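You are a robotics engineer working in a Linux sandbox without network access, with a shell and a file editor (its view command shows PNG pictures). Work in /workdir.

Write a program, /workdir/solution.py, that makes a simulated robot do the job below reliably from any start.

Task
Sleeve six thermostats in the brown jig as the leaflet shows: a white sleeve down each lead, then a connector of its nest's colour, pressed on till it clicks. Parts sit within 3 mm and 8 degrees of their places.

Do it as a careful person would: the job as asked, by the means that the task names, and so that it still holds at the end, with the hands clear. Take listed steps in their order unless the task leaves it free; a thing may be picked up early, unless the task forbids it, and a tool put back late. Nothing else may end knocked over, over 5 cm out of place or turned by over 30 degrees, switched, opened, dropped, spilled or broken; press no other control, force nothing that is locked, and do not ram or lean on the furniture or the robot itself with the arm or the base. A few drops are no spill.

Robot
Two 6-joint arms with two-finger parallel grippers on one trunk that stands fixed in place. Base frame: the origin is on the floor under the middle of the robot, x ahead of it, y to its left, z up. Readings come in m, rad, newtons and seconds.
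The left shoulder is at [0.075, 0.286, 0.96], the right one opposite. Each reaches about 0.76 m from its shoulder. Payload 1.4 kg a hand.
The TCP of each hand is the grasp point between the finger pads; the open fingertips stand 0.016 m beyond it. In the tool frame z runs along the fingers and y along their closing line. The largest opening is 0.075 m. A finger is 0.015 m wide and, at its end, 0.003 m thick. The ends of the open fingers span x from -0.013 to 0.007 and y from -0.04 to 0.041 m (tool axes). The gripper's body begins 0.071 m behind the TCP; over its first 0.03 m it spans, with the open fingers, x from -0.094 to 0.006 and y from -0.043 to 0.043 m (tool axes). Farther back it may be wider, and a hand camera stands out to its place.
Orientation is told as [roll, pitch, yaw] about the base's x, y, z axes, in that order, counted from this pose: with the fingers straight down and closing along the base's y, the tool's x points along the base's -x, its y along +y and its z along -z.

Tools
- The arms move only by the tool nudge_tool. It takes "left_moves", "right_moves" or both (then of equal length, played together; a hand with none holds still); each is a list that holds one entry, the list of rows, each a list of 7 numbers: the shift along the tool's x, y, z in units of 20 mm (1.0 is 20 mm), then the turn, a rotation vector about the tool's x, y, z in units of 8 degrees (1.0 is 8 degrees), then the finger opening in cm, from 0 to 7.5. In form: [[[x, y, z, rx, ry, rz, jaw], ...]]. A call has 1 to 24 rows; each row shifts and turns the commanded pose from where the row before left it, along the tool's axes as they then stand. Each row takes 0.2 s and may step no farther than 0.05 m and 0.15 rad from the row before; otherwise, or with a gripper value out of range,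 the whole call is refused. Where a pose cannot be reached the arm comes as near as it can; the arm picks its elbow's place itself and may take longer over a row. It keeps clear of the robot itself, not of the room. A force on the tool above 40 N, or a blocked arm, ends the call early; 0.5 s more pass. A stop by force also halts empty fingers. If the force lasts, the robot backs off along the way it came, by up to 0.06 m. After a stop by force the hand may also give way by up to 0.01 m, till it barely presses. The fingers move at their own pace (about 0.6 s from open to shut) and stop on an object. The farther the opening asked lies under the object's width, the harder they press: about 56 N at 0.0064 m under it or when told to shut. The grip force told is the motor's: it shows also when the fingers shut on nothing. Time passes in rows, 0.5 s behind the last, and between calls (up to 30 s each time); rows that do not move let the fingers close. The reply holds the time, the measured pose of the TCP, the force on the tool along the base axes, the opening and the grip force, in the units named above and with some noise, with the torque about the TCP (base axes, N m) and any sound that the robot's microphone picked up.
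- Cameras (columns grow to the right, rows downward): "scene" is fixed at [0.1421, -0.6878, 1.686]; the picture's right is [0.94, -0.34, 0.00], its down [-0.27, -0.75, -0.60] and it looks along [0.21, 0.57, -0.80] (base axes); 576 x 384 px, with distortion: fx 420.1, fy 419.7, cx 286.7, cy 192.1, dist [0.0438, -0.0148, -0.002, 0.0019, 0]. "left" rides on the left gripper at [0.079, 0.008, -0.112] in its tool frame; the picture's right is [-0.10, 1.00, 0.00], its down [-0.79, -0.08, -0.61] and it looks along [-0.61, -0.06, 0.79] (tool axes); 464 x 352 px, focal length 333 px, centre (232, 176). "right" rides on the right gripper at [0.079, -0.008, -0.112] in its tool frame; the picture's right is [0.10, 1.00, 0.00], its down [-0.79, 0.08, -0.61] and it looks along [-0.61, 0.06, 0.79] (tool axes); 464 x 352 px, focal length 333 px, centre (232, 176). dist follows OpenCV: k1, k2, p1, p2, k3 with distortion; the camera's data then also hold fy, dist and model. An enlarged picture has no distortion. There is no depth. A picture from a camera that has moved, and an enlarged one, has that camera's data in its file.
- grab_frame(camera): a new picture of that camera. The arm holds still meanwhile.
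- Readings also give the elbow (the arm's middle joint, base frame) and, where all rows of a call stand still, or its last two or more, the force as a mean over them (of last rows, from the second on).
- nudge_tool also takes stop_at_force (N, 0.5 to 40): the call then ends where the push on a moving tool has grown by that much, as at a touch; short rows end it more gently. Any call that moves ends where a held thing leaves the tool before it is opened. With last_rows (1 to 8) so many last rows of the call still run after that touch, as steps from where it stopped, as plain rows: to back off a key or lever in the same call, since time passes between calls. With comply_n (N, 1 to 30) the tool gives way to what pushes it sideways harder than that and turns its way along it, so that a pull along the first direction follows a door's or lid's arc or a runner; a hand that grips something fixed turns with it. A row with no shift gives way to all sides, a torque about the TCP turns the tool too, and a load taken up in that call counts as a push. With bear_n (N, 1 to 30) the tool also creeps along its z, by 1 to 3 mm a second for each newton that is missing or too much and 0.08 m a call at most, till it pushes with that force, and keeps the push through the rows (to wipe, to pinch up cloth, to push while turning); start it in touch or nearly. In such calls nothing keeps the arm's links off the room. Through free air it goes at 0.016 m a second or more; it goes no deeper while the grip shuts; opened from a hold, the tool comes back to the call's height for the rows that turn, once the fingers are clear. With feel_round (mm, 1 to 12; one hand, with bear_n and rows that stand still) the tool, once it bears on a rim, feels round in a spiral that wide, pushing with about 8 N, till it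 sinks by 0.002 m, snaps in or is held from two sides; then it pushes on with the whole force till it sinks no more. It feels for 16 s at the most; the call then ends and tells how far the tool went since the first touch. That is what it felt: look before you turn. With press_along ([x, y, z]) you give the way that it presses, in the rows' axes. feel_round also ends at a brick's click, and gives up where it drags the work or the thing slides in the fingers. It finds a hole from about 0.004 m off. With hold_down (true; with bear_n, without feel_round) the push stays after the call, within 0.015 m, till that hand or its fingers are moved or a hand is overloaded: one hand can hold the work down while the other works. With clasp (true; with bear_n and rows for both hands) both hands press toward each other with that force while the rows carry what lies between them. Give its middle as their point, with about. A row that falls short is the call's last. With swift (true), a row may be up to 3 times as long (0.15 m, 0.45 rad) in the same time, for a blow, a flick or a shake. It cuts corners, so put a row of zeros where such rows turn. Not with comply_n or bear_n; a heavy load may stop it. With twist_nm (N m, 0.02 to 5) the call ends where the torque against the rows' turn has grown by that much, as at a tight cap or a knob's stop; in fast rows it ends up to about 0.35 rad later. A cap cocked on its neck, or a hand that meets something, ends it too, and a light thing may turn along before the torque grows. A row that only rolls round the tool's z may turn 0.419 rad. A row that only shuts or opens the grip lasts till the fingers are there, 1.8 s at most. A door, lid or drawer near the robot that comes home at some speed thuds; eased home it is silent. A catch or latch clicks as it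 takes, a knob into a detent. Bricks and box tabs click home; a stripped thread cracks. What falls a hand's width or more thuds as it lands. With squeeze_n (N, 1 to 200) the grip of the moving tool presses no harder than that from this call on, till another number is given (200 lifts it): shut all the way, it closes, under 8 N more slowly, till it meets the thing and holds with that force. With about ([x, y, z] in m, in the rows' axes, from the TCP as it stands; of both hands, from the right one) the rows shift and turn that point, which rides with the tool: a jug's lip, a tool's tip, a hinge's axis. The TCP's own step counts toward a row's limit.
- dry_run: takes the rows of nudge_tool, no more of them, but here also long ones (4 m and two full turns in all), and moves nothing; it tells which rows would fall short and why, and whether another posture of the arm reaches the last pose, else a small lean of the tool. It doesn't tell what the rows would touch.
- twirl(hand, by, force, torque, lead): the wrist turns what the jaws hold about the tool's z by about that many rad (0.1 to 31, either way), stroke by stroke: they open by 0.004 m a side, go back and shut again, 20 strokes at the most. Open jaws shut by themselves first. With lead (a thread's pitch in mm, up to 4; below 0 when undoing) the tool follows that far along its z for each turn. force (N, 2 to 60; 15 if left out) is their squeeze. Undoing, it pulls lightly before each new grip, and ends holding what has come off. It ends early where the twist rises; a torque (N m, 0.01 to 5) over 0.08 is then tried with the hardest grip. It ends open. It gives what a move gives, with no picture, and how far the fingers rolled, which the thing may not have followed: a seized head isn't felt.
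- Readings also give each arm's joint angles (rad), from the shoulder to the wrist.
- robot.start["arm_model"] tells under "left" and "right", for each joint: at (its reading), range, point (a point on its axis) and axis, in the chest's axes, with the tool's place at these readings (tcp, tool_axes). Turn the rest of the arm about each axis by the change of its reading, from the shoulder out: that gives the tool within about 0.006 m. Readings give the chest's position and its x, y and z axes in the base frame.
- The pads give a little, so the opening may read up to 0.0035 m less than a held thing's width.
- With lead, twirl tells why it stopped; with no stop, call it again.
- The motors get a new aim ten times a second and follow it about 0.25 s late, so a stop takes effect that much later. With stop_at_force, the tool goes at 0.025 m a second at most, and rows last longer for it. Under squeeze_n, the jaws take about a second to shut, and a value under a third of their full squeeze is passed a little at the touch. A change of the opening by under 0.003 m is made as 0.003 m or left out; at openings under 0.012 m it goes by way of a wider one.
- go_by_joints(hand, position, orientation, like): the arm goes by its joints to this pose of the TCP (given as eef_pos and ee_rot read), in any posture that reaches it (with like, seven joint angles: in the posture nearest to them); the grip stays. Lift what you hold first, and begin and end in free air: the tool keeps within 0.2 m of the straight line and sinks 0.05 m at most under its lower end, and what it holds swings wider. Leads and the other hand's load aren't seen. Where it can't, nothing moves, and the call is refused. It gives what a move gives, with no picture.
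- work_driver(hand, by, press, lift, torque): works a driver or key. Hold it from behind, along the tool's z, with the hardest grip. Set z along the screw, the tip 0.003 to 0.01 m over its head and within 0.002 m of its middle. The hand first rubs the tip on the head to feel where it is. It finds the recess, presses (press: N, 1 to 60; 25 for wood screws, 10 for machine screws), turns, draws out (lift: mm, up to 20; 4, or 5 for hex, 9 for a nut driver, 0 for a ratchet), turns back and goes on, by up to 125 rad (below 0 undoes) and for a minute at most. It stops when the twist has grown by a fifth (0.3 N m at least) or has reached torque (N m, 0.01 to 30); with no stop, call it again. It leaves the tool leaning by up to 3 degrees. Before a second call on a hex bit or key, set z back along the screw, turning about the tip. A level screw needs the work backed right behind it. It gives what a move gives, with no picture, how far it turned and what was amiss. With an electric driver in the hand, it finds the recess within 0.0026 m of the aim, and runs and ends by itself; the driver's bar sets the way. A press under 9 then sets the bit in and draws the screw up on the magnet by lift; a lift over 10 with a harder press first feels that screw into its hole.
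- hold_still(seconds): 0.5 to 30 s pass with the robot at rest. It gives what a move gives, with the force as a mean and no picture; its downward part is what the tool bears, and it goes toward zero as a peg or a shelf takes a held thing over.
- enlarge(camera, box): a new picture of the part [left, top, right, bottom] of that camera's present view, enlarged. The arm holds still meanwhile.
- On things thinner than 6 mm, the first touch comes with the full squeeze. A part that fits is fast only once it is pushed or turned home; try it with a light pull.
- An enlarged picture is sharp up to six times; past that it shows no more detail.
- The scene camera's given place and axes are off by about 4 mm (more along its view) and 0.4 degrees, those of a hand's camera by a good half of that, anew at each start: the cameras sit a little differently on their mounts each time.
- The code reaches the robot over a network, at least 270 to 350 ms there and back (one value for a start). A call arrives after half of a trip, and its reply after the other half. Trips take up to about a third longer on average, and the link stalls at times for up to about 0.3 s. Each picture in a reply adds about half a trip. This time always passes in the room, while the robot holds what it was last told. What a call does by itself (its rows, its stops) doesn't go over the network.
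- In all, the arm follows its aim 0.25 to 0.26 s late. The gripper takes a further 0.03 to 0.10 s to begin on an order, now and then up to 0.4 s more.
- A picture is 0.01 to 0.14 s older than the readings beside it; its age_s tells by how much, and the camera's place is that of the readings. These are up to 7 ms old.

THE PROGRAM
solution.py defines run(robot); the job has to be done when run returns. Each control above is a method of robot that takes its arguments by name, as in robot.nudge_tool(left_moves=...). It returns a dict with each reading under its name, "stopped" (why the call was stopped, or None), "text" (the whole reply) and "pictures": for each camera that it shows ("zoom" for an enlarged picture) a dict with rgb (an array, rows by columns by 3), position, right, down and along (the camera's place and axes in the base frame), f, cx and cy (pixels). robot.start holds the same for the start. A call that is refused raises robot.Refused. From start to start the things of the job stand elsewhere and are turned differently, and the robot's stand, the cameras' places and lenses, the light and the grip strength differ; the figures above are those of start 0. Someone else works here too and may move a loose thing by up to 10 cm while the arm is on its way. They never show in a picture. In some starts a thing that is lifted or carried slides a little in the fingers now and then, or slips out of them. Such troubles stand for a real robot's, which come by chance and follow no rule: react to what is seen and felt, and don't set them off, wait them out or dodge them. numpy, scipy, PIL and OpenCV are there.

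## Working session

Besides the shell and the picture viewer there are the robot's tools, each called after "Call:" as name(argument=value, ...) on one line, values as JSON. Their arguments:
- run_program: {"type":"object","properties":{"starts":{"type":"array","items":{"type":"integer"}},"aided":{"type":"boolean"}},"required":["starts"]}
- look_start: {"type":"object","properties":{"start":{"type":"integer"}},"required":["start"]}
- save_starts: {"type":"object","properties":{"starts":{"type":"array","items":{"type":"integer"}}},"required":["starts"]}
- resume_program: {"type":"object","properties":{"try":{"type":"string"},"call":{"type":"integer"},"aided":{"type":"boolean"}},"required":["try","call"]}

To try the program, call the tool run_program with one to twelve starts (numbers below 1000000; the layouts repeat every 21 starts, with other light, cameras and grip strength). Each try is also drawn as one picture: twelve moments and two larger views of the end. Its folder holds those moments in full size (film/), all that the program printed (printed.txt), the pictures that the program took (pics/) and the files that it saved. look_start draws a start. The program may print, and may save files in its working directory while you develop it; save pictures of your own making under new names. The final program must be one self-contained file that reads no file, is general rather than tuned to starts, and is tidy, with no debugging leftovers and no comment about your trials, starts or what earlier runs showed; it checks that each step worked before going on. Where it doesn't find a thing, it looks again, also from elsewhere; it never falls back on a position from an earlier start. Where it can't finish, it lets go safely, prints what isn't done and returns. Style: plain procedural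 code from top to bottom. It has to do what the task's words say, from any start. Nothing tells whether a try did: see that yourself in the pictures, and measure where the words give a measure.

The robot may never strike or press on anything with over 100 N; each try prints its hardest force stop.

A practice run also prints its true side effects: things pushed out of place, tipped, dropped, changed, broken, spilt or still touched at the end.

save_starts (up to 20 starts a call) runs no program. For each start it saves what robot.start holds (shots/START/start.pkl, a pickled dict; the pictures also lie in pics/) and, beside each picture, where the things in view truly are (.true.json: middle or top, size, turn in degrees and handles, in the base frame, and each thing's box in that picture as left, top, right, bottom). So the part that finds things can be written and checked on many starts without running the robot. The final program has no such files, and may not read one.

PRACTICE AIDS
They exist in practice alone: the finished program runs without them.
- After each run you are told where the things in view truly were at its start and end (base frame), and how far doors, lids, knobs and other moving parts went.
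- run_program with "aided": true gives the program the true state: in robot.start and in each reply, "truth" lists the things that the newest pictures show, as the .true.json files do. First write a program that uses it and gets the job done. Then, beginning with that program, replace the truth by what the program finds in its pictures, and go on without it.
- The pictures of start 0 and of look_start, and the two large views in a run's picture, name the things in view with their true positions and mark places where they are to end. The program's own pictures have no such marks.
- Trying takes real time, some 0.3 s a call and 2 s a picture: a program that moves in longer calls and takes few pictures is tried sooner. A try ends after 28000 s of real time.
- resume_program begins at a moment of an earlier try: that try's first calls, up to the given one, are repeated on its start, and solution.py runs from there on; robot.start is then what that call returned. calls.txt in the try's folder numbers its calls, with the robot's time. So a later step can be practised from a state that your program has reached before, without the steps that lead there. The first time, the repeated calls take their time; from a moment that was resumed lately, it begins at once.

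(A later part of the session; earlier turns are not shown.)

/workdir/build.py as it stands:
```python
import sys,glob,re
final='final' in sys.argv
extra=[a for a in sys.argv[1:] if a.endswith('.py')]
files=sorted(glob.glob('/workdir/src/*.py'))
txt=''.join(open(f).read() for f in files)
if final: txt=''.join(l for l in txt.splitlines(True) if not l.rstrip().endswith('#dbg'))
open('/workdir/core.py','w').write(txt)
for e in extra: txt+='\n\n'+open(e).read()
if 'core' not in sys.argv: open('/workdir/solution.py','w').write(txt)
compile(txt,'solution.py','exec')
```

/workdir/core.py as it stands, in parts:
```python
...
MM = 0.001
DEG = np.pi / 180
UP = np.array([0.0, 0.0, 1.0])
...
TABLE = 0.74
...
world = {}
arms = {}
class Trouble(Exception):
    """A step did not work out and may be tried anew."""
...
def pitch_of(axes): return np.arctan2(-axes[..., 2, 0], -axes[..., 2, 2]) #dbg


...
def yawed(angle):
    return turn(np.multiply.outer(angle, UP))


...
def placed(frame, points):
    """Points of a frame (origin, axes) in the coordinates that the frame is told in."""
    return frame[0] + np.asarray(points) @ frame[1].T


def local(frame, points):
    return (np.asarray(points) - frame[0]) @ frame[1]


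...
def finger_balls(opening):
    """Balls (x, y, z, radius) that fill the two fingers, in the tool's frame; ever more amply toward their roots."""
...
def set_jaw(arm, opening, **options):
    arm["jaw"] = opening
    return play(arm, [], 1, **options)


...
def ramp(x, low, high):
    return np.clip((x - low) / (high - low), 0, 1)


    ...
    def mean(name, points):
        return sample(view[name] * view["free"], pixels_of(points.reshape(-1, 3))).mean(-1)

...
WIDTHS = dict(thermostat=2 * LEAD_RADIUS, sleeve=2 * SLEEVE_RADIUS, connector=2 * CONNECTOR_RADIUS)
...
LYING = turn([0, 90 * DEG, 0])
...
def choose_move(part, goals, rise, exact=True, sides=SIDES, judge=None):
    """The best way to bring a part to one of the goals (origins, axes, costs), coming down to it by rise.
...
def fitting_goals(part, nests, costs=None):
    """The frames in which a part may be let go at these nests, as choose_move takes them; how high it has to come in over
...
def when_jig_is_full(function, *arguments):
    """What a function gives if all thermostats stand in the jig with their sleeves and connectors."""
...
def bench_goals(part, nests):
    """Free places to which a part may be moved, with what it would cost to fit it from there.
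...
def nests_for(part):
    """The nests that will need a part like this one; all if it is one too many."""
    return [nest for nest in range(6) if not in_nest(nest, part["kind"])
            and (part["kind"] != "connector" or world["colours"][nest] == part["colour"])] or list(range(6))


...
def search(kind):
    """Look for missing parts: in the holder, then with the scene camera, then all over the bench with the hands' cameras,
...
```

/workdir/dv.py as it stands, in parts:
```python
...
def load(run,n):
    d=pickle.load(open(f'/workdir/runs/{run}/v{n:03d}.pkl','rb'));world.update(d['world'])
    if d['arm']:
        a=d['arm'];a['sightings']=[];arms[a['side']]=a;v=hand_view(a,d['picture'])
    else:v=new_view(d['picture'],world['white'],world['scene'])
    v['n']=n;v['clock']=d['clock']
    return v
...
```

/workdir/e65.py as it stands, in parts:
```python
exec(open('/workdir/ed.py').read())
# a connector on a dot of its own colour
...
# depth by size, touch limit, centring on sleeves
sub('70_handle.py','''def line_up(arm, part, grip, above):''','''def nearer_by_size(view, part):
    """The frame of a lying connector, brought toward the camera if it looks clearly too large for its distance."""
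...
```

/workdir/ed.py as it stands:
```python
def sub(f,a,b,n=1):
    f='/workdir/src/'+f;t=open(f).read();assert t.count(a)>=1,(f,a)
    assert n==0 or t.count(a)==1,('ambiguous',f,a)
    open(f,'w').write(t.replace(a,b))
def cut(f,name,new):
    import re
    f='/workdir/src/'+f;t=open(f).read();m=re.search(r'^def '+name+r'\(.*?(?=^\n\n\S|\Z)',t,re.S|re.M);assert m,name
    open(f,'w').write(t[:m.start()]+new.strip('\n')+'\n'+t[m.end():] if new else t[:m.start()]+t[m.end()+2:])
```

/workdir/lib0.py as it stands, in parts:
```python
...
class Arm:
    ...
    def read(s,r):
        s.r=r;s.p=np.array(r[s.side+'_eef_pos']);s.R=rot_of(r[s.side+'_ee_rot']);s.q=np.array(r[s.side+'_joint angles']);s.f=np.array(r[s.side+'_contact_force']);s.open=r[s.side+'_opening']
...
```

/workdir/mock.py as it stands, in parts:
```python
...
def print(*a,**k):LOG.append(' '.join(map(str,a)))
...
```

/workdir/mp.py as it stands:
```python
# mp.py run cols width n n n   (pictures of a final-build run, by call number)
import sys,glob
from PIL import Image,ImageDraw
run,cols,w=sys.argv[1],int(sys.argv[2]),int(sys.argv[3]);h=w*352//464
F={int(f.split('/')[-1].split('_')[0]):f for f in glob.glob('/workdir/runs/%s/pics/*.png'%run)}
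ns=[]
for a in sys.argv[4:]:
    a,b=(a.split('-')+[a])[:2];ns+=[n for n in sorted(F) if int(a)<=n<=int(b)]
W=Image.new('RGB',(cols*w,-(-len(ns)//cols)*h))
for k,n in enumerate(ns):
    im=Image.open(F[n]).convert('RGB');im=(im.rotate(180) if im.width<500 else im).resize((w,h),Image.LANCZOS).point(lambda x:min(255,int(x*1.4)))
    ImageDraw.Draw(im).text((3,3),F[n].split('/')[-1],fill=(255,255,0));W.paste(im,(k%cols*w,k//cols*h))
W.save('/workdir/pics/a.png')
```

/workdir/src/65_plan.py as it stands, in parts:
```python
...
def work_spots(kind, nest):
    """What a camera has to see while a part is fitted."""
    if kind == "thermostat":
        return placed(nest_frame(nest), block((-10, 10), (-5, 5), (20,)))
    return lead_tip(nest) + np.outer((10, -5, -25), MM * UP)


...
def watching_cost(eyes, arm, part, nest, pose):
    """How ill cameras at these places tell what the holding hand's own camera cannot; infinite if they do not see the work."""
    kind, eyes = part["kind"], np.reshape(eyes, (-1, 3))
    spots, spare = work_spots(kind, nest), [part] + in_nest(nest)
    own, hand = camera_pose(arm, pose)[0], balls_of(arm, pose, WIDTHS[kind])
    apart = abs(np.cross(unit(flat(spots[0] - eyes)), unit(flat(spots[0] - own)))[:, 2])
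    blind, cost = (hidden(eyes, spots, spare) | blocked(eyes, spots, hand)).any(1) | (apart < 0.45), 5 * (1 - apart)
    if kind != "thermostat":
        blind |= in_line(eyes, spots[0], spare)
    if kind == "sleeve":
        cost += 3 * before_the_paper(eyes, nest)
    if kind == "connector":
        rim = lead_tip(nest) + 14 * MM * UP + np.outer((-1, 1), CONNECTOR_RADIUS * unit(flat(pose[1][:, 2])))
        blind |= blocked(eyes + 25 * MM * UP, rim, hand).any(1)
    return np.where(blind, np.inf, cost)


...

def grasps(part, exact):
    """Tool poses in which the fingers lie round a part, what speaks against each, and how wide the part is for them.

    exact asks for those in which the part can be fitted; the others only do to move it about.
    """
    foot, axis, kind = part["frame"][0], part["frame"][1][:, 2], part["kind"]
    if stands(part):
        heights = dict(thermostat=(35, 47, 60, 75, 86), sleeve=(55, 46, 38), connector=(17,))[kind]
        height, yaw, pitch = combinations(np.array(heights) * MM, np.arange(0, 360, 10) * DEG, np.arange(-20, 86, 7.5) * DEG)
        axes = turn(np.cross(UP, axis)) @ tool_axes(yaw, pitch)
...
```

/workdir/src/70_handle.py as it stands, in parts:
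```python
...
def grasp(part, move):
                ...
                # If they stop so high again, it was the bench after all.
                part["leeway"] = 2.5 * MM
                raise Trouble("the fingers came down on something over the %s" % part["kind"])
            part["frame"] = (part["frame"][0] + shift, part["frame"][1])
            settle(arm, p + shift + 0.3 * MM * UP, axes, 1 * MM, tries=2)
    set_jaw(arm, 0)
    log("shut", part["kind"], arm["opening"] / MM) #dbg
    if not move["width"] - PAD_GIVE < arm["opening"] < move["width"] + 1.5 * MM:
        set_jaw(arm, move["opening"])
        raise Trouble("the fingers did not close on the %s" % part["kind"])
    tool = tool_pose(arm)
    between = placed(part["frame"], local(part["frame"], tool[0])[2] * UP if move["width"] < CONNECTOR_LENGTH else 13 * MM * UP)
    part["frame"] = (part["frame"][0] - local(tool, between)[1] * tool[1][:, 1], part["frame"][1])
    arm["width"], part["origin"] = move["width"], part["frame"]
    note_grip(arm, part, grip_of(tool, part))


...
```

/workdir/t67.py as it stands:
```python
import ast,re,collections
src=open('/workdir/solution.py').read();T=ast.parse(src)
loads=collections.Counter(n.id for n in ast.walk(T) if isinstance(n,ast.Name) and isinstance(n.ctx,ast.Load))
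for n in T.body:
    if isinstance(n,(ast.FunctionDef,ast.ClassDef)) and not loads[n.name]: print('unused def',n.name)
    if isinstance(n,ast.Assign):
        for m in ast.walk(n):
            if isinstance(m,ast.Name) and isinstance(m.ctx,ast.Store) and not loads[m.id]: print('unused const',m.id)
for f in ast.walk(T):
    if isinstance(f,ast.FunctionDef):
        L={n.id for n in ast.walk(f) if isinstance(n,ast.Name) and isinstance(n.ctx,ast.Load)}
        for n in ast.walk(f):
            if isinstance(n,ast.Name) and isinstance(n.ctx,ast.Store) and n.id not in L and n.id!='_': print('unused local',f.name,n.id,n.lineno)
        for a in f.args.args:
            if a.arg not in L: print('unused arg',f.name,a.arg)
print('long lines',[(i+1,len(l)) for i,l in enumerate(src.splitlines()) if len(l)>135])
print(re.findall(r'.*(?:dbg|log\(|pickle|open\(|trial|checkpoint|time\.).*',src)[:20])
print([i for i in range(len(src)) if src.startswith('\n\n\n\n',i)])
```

```bash
cd /workdir; ls runs/058_start10511/pics; python3 mp.py 058_start10511 4 460 0-2000
```

```text
877_zoom.json
877_zoom.png
878_right.json
878_right.png
879_zoom.json
879_zoom.png
881_zoom.json
881_zoom.png
883_zoom.json
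883_zoom.png
885_zoom.json
885_zoom.png
886_right.json
886_right.png
```

View /workdir/pics/a.png

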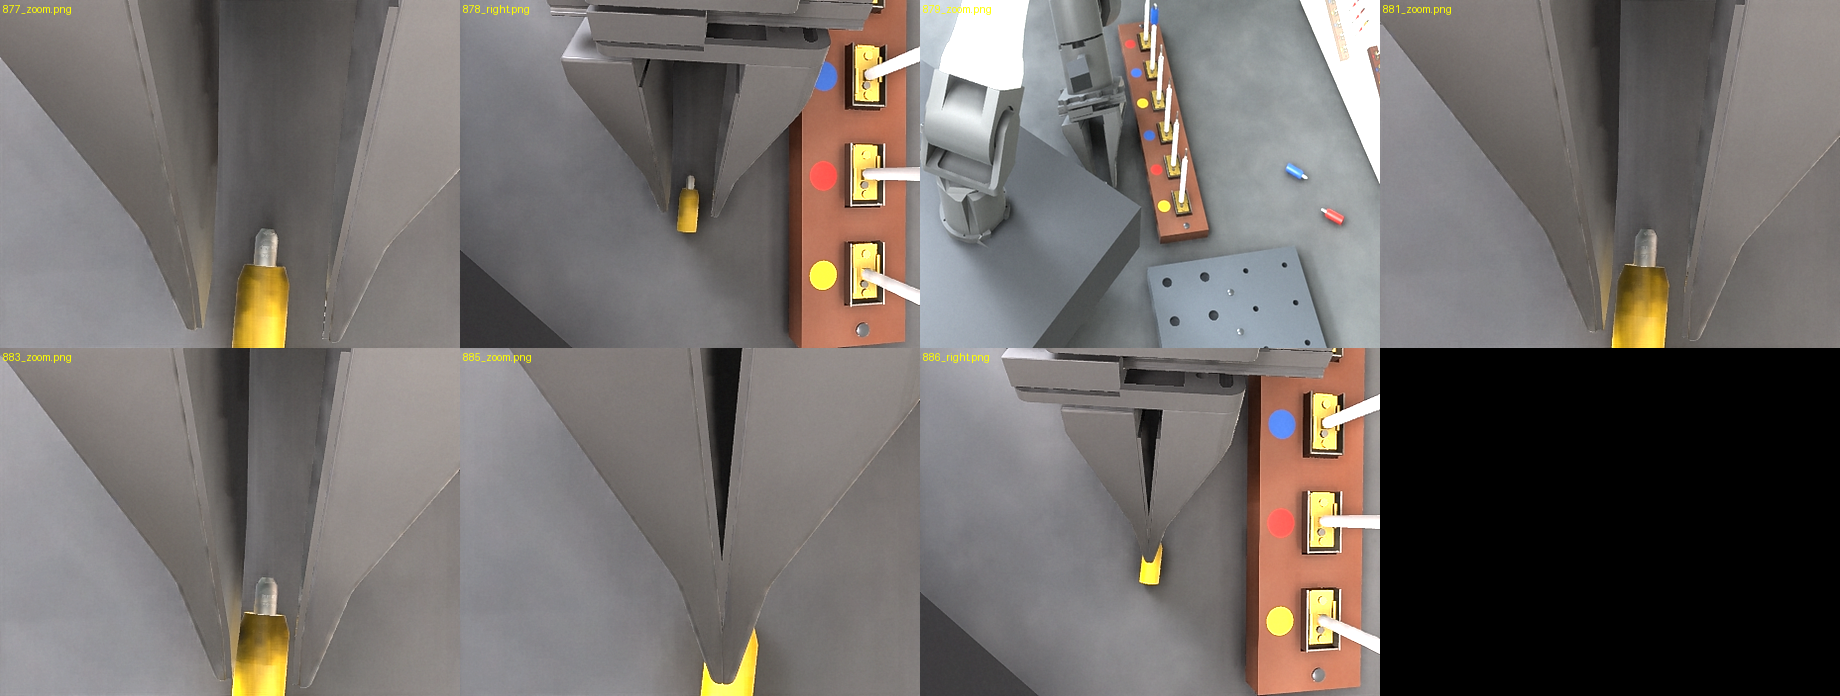

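```bash
cd /workdir && python3 build.py final && grep -n "LYING\b.*=\|^LYING\|LYING_HEIGHTS =\|CONNECTOR_LENGTH\b.*=\|CONNECTOR_RADIUS.*=\|^MIDDLES\|^WIDTHS" src/*.py | head; grep -n "def connector_model\|def cylinder\|MODELS\|SHAPES" src/60_parts.py | head; sed -n 1,45p src/60_parts.py; grep -h "TAKE connector" runs/057_start12611/log.txt; grep -n "def tool_axes" -A8 src/*.py; grep -n "def pitch_of" -A4 src/*.py
```

```text
src/60_parts.py:19:CONNECTOR_LENGTH, CONNECTOR_RADIUS = 26 * MM, 4.5 * MM
src/60_parts.py:34:WIDTHS = dict(thermostat=2 * LEAD_RADIUS, sleeve=2 * SLEEVE_RADIUS, connector=2 * CONNECTOR_RADIUS)
src/60_parts.py:35:MIDDLES = dict(thermostat=7 * MM * UP, connector=10 * MM * UP, sleeve=33 * MM * UP)
src/62_survey.py:9:LYING = turn([0, 90 * DEG, 0])
src/63_strays.py:8:LYING_HEIGHTS = dict(sleeve=SLEEVE_RADIUS, thermostat=9 * MM, connector=CONNECTOR_RADIUS)
src/65_plan.py:412:    ways = dict(thermostat=[np.eye(3)] + [FALLEN] * fallen, sleeve=[LYING if fallen else np.eye(3)], connector=[LYING])[kind]
src/75_fit.py:117:    if foot[2] - tip[2] > 1 * MM + CONNECTOR_RADIUS * np.tan(np.arcsin(unit(view["pose"][0] - tip)[2])) * (kind == "connector"):
21:SHAPES = dict(
59:    for points, coloured, side in SHAPES[kind]:
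108:    corners = project(view, placed(part["frame"], SHAPES[part["kind"]][0][0]))
124:        blank_out(behind, view, placed(part["frame"], 1.1 * SHAPES[part["kind"]][0][0]))


# ---------------------------------------------------------------- the parts in pictures

def block(x, y, z):
    return np.array([(a, b, c) for a in x for b in y for c in z]) * MM


def spindle(profile, x=0, y=0):
    """Points round a turned shape, given as pairs of height and radius in mm."""
    return np.vstack([edge_ring((x, y, z), radius, 16)[:, 0] for z, radius in profile]) * MM


# A thermostat's frame lies amid its foot, x toward the grey screw. A connector's or a sleeve's lies in its lower
# end, z along it. Shapes are convex solids in drawing order: points, whether they have the part's colour, and
# for those that can hide the rest, the side from which they do.
LEAD_TOP, LEAD_RADIUS = 94 * MM, 1.2 * MM
SLEEVE_LENGTH, SLEEVE_RADIUS = 66 * MM, 2.5 * MM
CONNECTOR_LENGTH, CONNECTOR_RADIUS = 26 * MM, 4.5 * MM
SLEEVE_FOOT, CONNECTOR_DEPTH = 9 * MM, 12 * MM
SHAPES = dict(
    thermostat=[(block((-13, 13), (-6.5, 6.5), (5.5, 7)), 1, None),
                (block((-8, 4), (6.3, 7.6), (5, 8)), 1, None),
                (block((-2, 10), (-7.6, -6.3), (5, 8)), 1, None),
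                (block((-14, -13), (-4.7, 4.7), (2, 7)), 1, None),
                (spindle([(7, 2), (8.5, 2)], 6, -1), 0, None),
                (spindle([(10, 1.2), (94, 1.2)]), 0, None),
                (block((-15, 15), (8.3, 9), (0, 9)), 0, (0, 1, 0)),
                (block((-15, 15), (-9, -8.3), (0, 9)), 0, (0, -1, 0)),
                (block((14.3, 15), (-9, 9), (0, 9)), 0, (1, 0, 0))],
    connector=[(spindle([(0, 4.5), (17, 4.5), (20, 3.5)]), 1, None),
               (spindle([(20, 2), (24.5, 2), (26, 1.1)]), 0, (0, 0, 1))])
BALL = spindle([(-1, 0), (-0.7, 0.7), (0, 1), (0.7, 0.7), (1, 0)]) / MM
WIDTHS = dict(thermostat=2 * LEAD_RADIUS, sleeve=2 * SLEEVE_RADIUS, connector=2 * CONNECTOR_RADIUS)
MIDDLES = dict(thermostat=7 * MM * UP, connector=10 * MM * UP, sleeve=33 * MM * UP)


def middle_of(part):
    return placed(part["frame"], MIDDLES[part["kind"]])


def moved_frame(frame, x, about):
    spin = turn(x[3:])
    return about + x[:3] + spin @ (frame[0] - about), spin @ frame[1]

 172.7 TAKE connector yellow right cost 4.22 pitch -22.5 grip [-14.78  -3.14  10.97] 20.0
1389.3 TAKE connector blue right cost 0.16 pitch -22.5 grip [-13.08  -0.    20.47] 20.0
1496.5 TAKE connector yellow right cost 0.35 pitch -30.0 grip [-12.86   0.    22.  ] 20.0
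1615.0 TAKE connector red right cost 1.55 pitch 7.5 grip [-12.78  -0.    17.2 ] 14.0
1695.7 TAKE connector blue right cost 0.87 pitch 7.5 grip [12.78 -0.   13.8 ] 20.0
1765.9 TAKE connector yellow right cost 2.56 pitch -15.0 grip [-13.01   0.    18.86] 20.0
1897.7 TAKE connector red right cost 0.31 pitch -15.0 grip [-13.01  -0.    12.14] 20.0
1960.5 TAKE connector red right cost 0.0 pitch -15.0 grip [13.01 -0.   18.86] 20.0
2070.9 TAKE connector red right cost 0.67 pitch -22.5 grip [13.08  0.   20.47] 20.0
2187.7 TAKE connector blue right cost 0.79 pitch -22.5 grip [-13.08  -0.    20.47] 20.0
src/10_geom.py:41:def tool_axes(yaw, pitch):
src/10_geom.py-42-    """Tool axes with the fingers leaning by pitch from straight down toward the heading yaw."""
src/10_geom.py-43-    return yawed(yaw) @ turn(np.multiply.outer(pitch, [0.0, -1.0, 0.0])) @ TOOL_DOWN
src/10_geom.py-44-
src/10_geom.py-45-
src/10_geom.py-46-def placed(frame, points):
src/10_geom.py-47-    """Points of a frame (origin, axes) in the coordinates that the frame is told in."""
src/10_geom.py-48-    return frame[0] + np.asarray(points) @ frame[1].T
src/10_geom.py-49-
src/00_head.py:40:def pitch_of(axes): return np.arctan2(-axes[..., 2, 0], -axes[..., 2, 2]) #dbg
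```

```bash
cd /workdir && cat > t71.py <<'E'
import glob,re,numpy as np,collections
rows=[]
for f in sorted(glob.glob('runs/0[45]*/log.txt')):
    if int(f[5:8])<44: continue
    L=open(f).read().splitlines()
    for i,l in enumerate(L):
        m=re.search(r'TAKE connector \w+ \w+ cost (\S+) pitch (\S+) grip \[(.*)\] (\S+)',l)
        if not m: continue
        pitch=float(m[2]);g=np.array(m[3].split(),float);op=float(m[4])
        if op>30 : continue
        shut=None;slip=0;touch=None
        for k in L[i+1:i+140]:
            if 'TAKE' in k: break
            s=re.search(r'shut connector (\S+)',k)
            if s and shut is None: shut=float(s[1])
            if 'slipped' in k: slip=1
            if ' touch ' in k and shut is None: touch=1
        if shut is None: continue
        h=np.hypot(g[0],g[1])
        if h<5: continue
        lean=np.degrees(np.arctan2(abs(g[1]),abs(g[0])))
        s=np.sin(np.radians(pitch));c=np.cos(np.radians(pitch))
        best=min((abs(pl-13*s*d-g[2])+0.05*n,pl,d) for n,pl in enumerate((15.5,12,6,19)) for d in (1,-1))
        if best[0]>0.5: continue
        d=best[2]
        # plane of the finger: u along axis, v up.  tool z=(d*s,-c), tool x=(-d*c,-s)
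        u=np.arange(0,17.01,0.25)-g[2];out=[]
        for extra in (0,1,2):
            v=-h-extra
            z=u*d*s-v*c;x=-u*d*c-v*s
            out.append(0.25*((z<16)&(x<7)&(x>-6-1.1*(16-z))).sum())
        rows.append((f[5:19],pitch,best[1],d,round(lean),h,*out,shut,slip,touch))
print(len(rows))
T=collections.defaultdict(list)
for r in rows: T[(int(r[7]//2*2))].append(r)
for k in sorted(T):
    R=T[k];print('bite(+1mm)',k,len(R),'miss',sum(r[9]<5.5 for r in R),'slip',sum(r[10] for r in R),'mean open %.2f'%np.mean([r[9] for r in R if r[9]>5.5] or [0]))
for r in rows:
    if r[9]<5.5 or r[10]: print(*['%.1f'%x if isinstance(x,float) else x for x in r])
T=collections.defaultdict(list)
for r in rows: T[r[4]//6*6].append(r)
for k in sorted(T):
    R=T[k];print('lean',k,len(R),'miss',sum(r[9]<5.5 for r in R),'slip',sum(r[10] for r in R))
T=collections.defaultdict(list)
for r in rows: T[(r[2],round(r[1]*r[3]))].append(r)
for k in sorted(T):
    R=T[k];print('place,pitch',k,len(R),'miss',sum(r[9]<5.5 for r in R),'slip',sum(r[10] for r in R),'bite %.1f'%np.mean([r[7] for r in R]),'open %.1f'%np.median([r[9] for r in R]))
E
python3 t71.py
```

```text
657
bite(+1mm) 0 28 miss 0 slip 1 mean open 7.69
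bite(+1mm) 2 81 miss 0 slip 1 mean open 7.81
bite(+1mm) 4 77 miss 0 slip 0 mean open 7.90
bite(+1mm) 6 294 miss 1 slip 1 mean open 7.89
bite(+1mm) 8 111 miss 0 slip 0 mean open 8.03
bite(+1mm) 10 24 miss 0 slip 0 mean open 8.12
bite(+1mm) 12 31 miss 0 slip 1 mean open 8.12
bite(+1mm) 14 2 miss 0 slip 0 mean open 8.05
bite(+1mm) 16 9 miss 0 slip 0 mean open 8.11
045_start3005/ -15.0 15.5 1 0 13.0 9.0 7.8 4.0 7.9 1 1
049_start4207/ -15.0 15.5 -1 0 13.0 14.5 12.5 10.5 8.1 1 1
050_start5039/ -15.0 15.5 1 0 13.0 9.0 7.8 4.0 0.0 0 1
055_start8407/ -30.0 15.5 1 12 14.9 1.2 0.0 0.0 7.2 1 1
057_start12606 22.5 15.5 -1 0 13.5 6.0 3.5 1.2 7.6 1 1
lean 0 599 miss 1 slip 3
lean 6 1 miss 0 slip 0
lean 12 51 miss 0 slip 1
lean 18 3 miss 0 slip 0
lean 24 3 miss 0 slip 0
place,pitch (6, -22) 6 miss 0 slip 0 bite 5.0 open 8.1
place,pitch (6, -15) 1 miss 0 slip 0 bite 3.8 open 8.0
place,pitch (6, -8) 2 miss 0 slip 0 bite 14.1 open 8.1
place,pitch (6, 8) 4 miss 0 slip 0 bite 13.5 open 8.2
place,pitch (6, 22) 2 miss 0 slip 0 bite 8.0 open 8.0
place,pitch (6, 30) 1 miss 0 slip 0 bite 7.5 open 8.0
place,pitch (12, -22) 1 miss 0 slip 0 bite 8.0 open 7.8
place,pitch (12, -15) 2 miss 0 slip 0 bite 7.0 open 8.1
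place,pitch (12, -8) 6 miss 0 slip 0 bite 10.8 open 7.9
place,pitch (12, 8) 2 miss 0 slip 0 bite 11.8 open 8.2
place,pitch (12, 30) 2 miss 0 slip 0 bite 7.0 open 8.1
place,pitch (15.5, -45) 2 miss 0 slip 0 bite 0.0 open 7.7
place,pitch (15.5, -38) 15 miss 0 slip 0 bite 2.2 open 7.8
place,pitch (15.5, -30) 35 miss 0 slip 1 bite 2.7 open 7.7
place,pitch (15.5, -22) 76 miss 0 slip 1 bite 4.4 open 7.8
place,pitch (15.5, -15) 276 miss 1 slip 1 bite 7.6 open 7.8
place,pitch (15.5, -8) 78 miss 0 slip 0 bite 7.4 open 8.0
place,pitch (15.5, 0) 20 miss 0 slip 0 bite 8.3 open 8.1
place,pitch (15.5, 8) 30 miss 0 slip 0 bite 8.6 open 8.0
place,pitch (15.5, 15) 33 miss 0 slip 1 bite 10.7 open 8.1
place,pitch (15.5, 22) 24 miss 0 slip 0 bite 7.1 open 8.0
place,pitch (15.5, 30) 17 miss 0 slip 0 bite 12.3 open 8.1
place,pitch (15.5, 38) 12 miss 0 slip 0 bite 5.9 open 8.0
place,pitch (19, -30) 2 miss 0 slip 0 bite 0.0 open 7.6
place,pitch (19, -22) 1 miss 0 slip 0 bite 0.0 open 8.1
place,pitch (19, -8) 3 miss 0 slip 0 bite 7.4 open 7.8
place,pitch (19, 15) 4 miss 0 slip 0 bite 4.7 open 7.8
```

```bash
cd /workdir && cp -r src src_bak13 && python3 - <<'E'
exec(open('/workdir/ed.py').read())
sub('65_plan.py','''        if kind == "thermostat":
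            fingers = finger_balls(WIDTHS[kind] + 5 * MM)
''','''        if kind == "connector":
            cost = cost + 1.5 * ramp(-bite(part, p, axes), -4 * MM, 0)
        if kind == "thermostat":
            fingers = finger_balls(WIDTHS[kind] + 5 * MM)
''')
sub('65_plan.py','''def grasps(part, exact):
''','''def bite(part, p, axes):
    """How much of a connector's round body the fingers get hold of in these poses; its tapered end would squeeze it out."""
    body = (placed(part["frame"], np.outer(np.arange(0.25, 17, 0.5), MM * UP)) - p[:, None]) @ axes / MM
    short_of_tip = 15 - body[..., 2]
    return 0.5 * MM * ((short_of_tip > 0) & (body[..., 0] < 7) & (body[..., 0] > -7 - 1.1 * short_of_tip)).sum(1)


def grasps(part, exact):
''')
sub('70_handle.py','''        set_jaw(arm, move["opening"])
        raise Trouble("the fingers did not close on the %s" % part["kind"])
''','''        # A grasp that has missed counts double against trying the same again.
        part["tried"].append(axes)
        set_jaw(arm, move["opening"])
        raise Trouble("the fingers did not close on the %s" % part["kind"])
''')
E
python3 build.py core; awk '$2>770 && $2<815' runs/057_start12606/calls.txt; sed -n 205,224p runs/057_start12606/log.txt | cut -c1-160; cat ms.py | head -20; ls runs/057_start12606/*.pkl | wc -l
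```

```text
422 771.1 s nudge_tool
423 772.4 s nudge_tool
424 773.7 s nudge_tool
425 775.0 s nudge_tool
426 776.3 s nudge_tool
427 777.6 s nudge_tool
428 780.3 s nudge_tool
429 782.6 s nudge_tool
430 786.0 s nudge_tool
431 788.1 s nudge_tool
432 788.5 s grab_frame
433 789.2 s enlarge
434 793.1 s nudge_tool
435 795.4 s nudge_tool
436 797.3 s nudge_tool
437 800.0 s nudge_tool
438 805.7 s nudge_tool
439 808.0 s nudge_tool
440 810.3 s nudge_tool
441 810.6 s grab_frame
442 811.4 s enlarge
 698.3    lower [0.21 0.04 0.32] 0.94 [-2.2  1.6  3.6]
 699.6    lower [-0.01  0.16 -0.09] 2.04 [-0.2 -0.6  9.9]
 700.9   thermostat [103, 104] [0.21 0.02 0.38] [ 1.17 -1.79 -0.1 ] 0.86
 700.9 seated? [0.4  0.28 0.63] [ 1.25 -1.69 -0.14]
 711.5   lean 106 0.18 0.81
 711.5   verify thermostat 106 [ 0.54 -0.05  0.  ] -0.11 0.9 None
 711.5 VERIFIED thermostat 5 [np.True_]
 727.9   either [108] thermostat [0.79 0.92] [0.79 0.92]
 727.9 examined thermostat yellow [ 729.41 -360.49  747.  ] -71.86 1.0 0.92
 732.5   either [110] thermostat [0.79 0.91] [0.79 0.91]
 732.5 examined thermostat yellow [ 729.34 -360.87  747.  ] -71.54 1.0 0.91
 732.5 TAKE thermostat yellow right cost 1.93 pitch 55.0 grip [ 0.  0. 35.] 22.4
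 732.5   hover 0.0
 743.6   either [111] thermostat [0.64 0.29] [0.64 0.29]
 743.6   line up 111 [1.6  2.2  7.16] 0.64
 750.0 shut thermostat 0.0
 752.4   held 112 [0.44 2.56 1.43] 0.58
 752.4 ASIDE thermostat [ 594.7  -315.55  740.  ]
 768.5    lower [ 0.36 -0.7   3.93] -0.33 [-5.9  2.9  0.9]
 769.8    lower [ 0.62 -0.55  2.77] 0.47 [-1.5  0.1  1.6]
# ms.py cols scale run:n run:a-b ...
import sys
exec(open('/workdir/dv.py').read())
cols=int(sys.argv[1]);sc=float(sys.argv[2]);ims=[]
for w in sys.argv[3:]:
    if ':' in w:r,w=w.split(':');r=r.replace('_','_start')
    a,b=(w.split('-')+[w])[:2]
    for k in range(int(a),int(b)+1):
        v=load(r,k);ims.append(draw(v,scale=sc*464/v['rgb'].shape[1],flip=bool(v['arm']),gain=float(np.clip(110/np.percentile(v['grey'],70),1,2)),text='%s %d %s t=%.0f'%(r[-2:],k,v['arm']['side'] if v['arm'] else 'scene',v['clock'])))
sheet(ims,cols)
356
```

```bash
cd /workdir && cat > solution.py <<'E'
def show(r):
    print([l[:200] for l in r["text"].splitlines() if not l.startswith(("chest", "truth"))])
def run(robot):
    show(robot.start)
    robot.grab_frame(camera="scene")
    robot.grab_frame(camera="right")
    robot.grab_frame(camera="left")
E
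```

```text
(no output)
```

Call:
resume_program(try="057_start12606", call=435)

```text
start 12606: the program ran to its end; ended at 797 s after 3 calls; force stops 0; side effects: none; picture: runs/059_start12606/film.png
truly, at the start (base frame, m): stiff-lead thermostat middle [0.722, -0.36, 0.787], turned -72.0 degrees; short sleeve middle [0.229, -0.601, 0.777], turned -135.0 degrees; stiff-lead thermostat middle [0.48, -0.465, 0.787], turned -39.0 degrees; short sleeve middle [0.199, -0.631, 0.777], turned -135.0 degrees; stiff-lead thermostat middle [0.461, -0.006, 0.787], turned -2.0 degrees; short sleeve middle [0.17, -0.66, 0.777], turned -135.0 degrees; stiff-lead thermostat middle [0.277, -0.161, 0.787], turned 94.0 degrees; short sleeve middle [0.26, -0.632, 0.777], turned -135.0 degrees; stiff-lead thermostat middle [0.356, -0.482, 0.787], turned 49.0 degrees; short sleeve middle [0.231, -0.662, 0.777], turned -135.0 degrees; stiff-lead thermostat middle [0.659, -0.355, 0.787], turned 50.0 degrees; short sleeve middle [0.201, -0.692, 0.777], turned -135.0 degrees; red connector middle [0.206, -0.394, 0.745], turned -166.0 degrees; blue connector middle [0.283, -0.599, 0.744], turned 59.0 degrees; yellow connector middle [0.224, -0.743, 0.745], turned -46.0 degrees; blue connector middle [0.079, -0.554, 0.745], turned -60.0 degrees
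truly, at the end (base frame, m): stiff-lead thermostat middle [0.589, -0.322, 0.787], turned -4.0 degrees; short sleeve middle [0.229, -0.601, 0.777], turned -135.0 degrees; stiff-lead thermostat middle [0.36, -0.397, 0.796], turned -137.0 degrees; short sleeve middle [0.199, -0.631, 0.777], turned -135.0 degrees; stiff-lead thermostat middle [0.461, -0.006, 0.787], turned -2.0 degrees; short sleeve middle [0.17, -0.66, 0.777], turned -135.0 degrees; stiff-lead thermostat middle [0.258, -0.498, 0.796], turned -136.0 degrees; short sleeve middle [0.26, -0.632, 0.777], turned -135.0 degrees; stiff-lead thermostat middle [0.428, -0.329, 0.796], turned -137.0 degrees; short sleeve middle [0.231, -0.662, 0.777], turned -135.0 degrees; stiff-lead thermostat middle [0.291, -0.465, 0.796], turned -136.0 degrees; short sleeve middle [0.201, -0.692, 0.777], turned -135.0 degrees; red connector middle [0.242, -0.342, 0.744], turned -178.0 degrees; blue connector middle [0.283, -0.599, 0.744], turned 59.0 degrees; red connector middle [0.307, -0.29, 0.744], turned -60.0 degrees; adjusting spindle middle [0.719, -0.131, 0.768], turned -135.0 degrees
['clock: 795.4', 'left_eef_pos: [0.2015, 0.4781, 1.0058]', 'left_ee_rot: [-0.016, -0.541, 0.913]', 'left_contact_force: [0.5, 0.3, 1.1]', 'left_torque: [0.02, -0.02, 0.0]', 'left_opening: 0.0501', 'left_gripper_force: 0.1', 'left_joint angles: [-0.911, -0.503, 0.0, 2.142, 0.962, 1.557, 0.002]', 'left_elbow: [-0.0062, 0.2149, 1.191]', 'right_eef_pos: [0.5841, -0.3228, 0.9022]', 'right_ee_rot: [-0.07, 0.264, 1.883]', 'right_contact_force: [-7.3, -1.4, -0.9]', 'right_torque: [0.02, 0.06, -0.02]', 'right_opening: 0.0221', 'right_gripper_force: 0.0', 'right_joint angles: [0.113, 0.911, 0.0, 0.892, 1.216, 1.815, -1.794]', 'right_elbow: [0.2869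, -0.274, 1.1219]', "right joints allow a turn about the tool's z of: [0.698, -0.175]"]
```

```bash
cd /workdir && python3 build.py final; python3 mp.py 059_start12606 3 600 0-2000; python3 - <<'E'
exec(open('/workdir/dv.py').read())
for k in (113,114,115):
    v=load('057_start12606',k);print(k,v['clock'],v['arm'] and v['arm']['side'],np.round(v['pose'][0],3), np.round(v['arm']['reading'][0],3) if v['arm'] and 'reading' in v['arm'] else None)
E
```

```text
Traceback (most recent call last):
  File "<stdin>", line 3, in <module>
  File "<string>", line 5, in load
NameError: name 'pickle' is not defined. Did you forget to import 'pickle'?
```

View /workdir/pics/a.png

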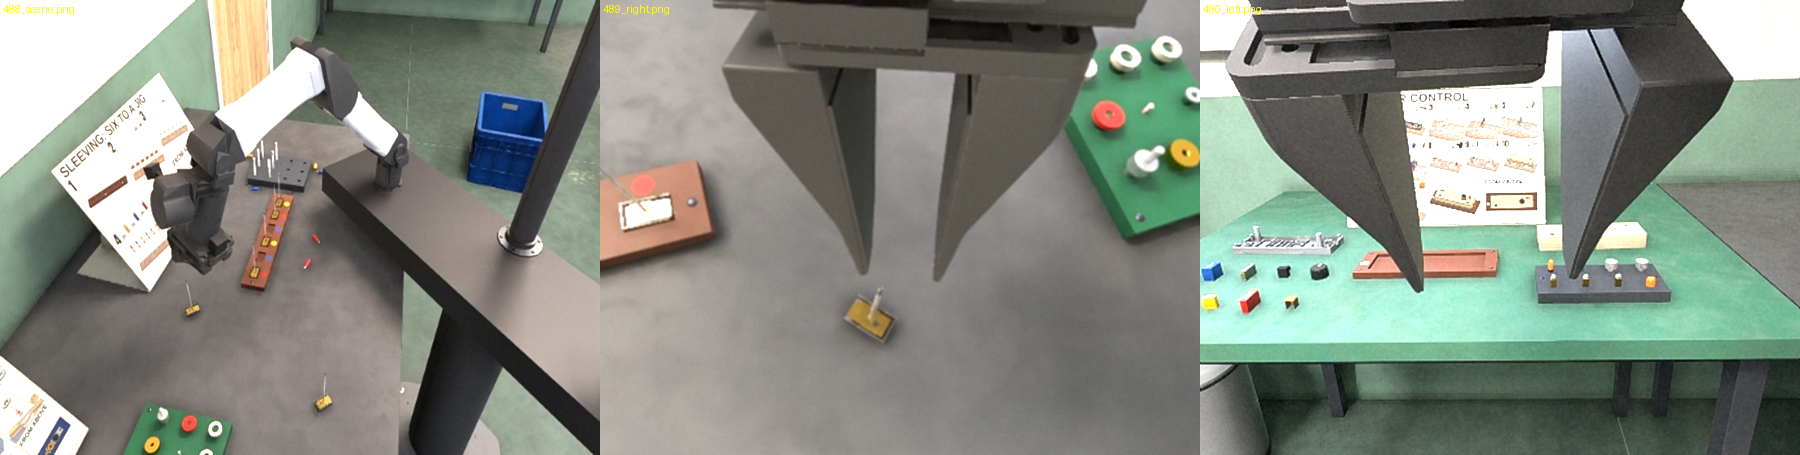

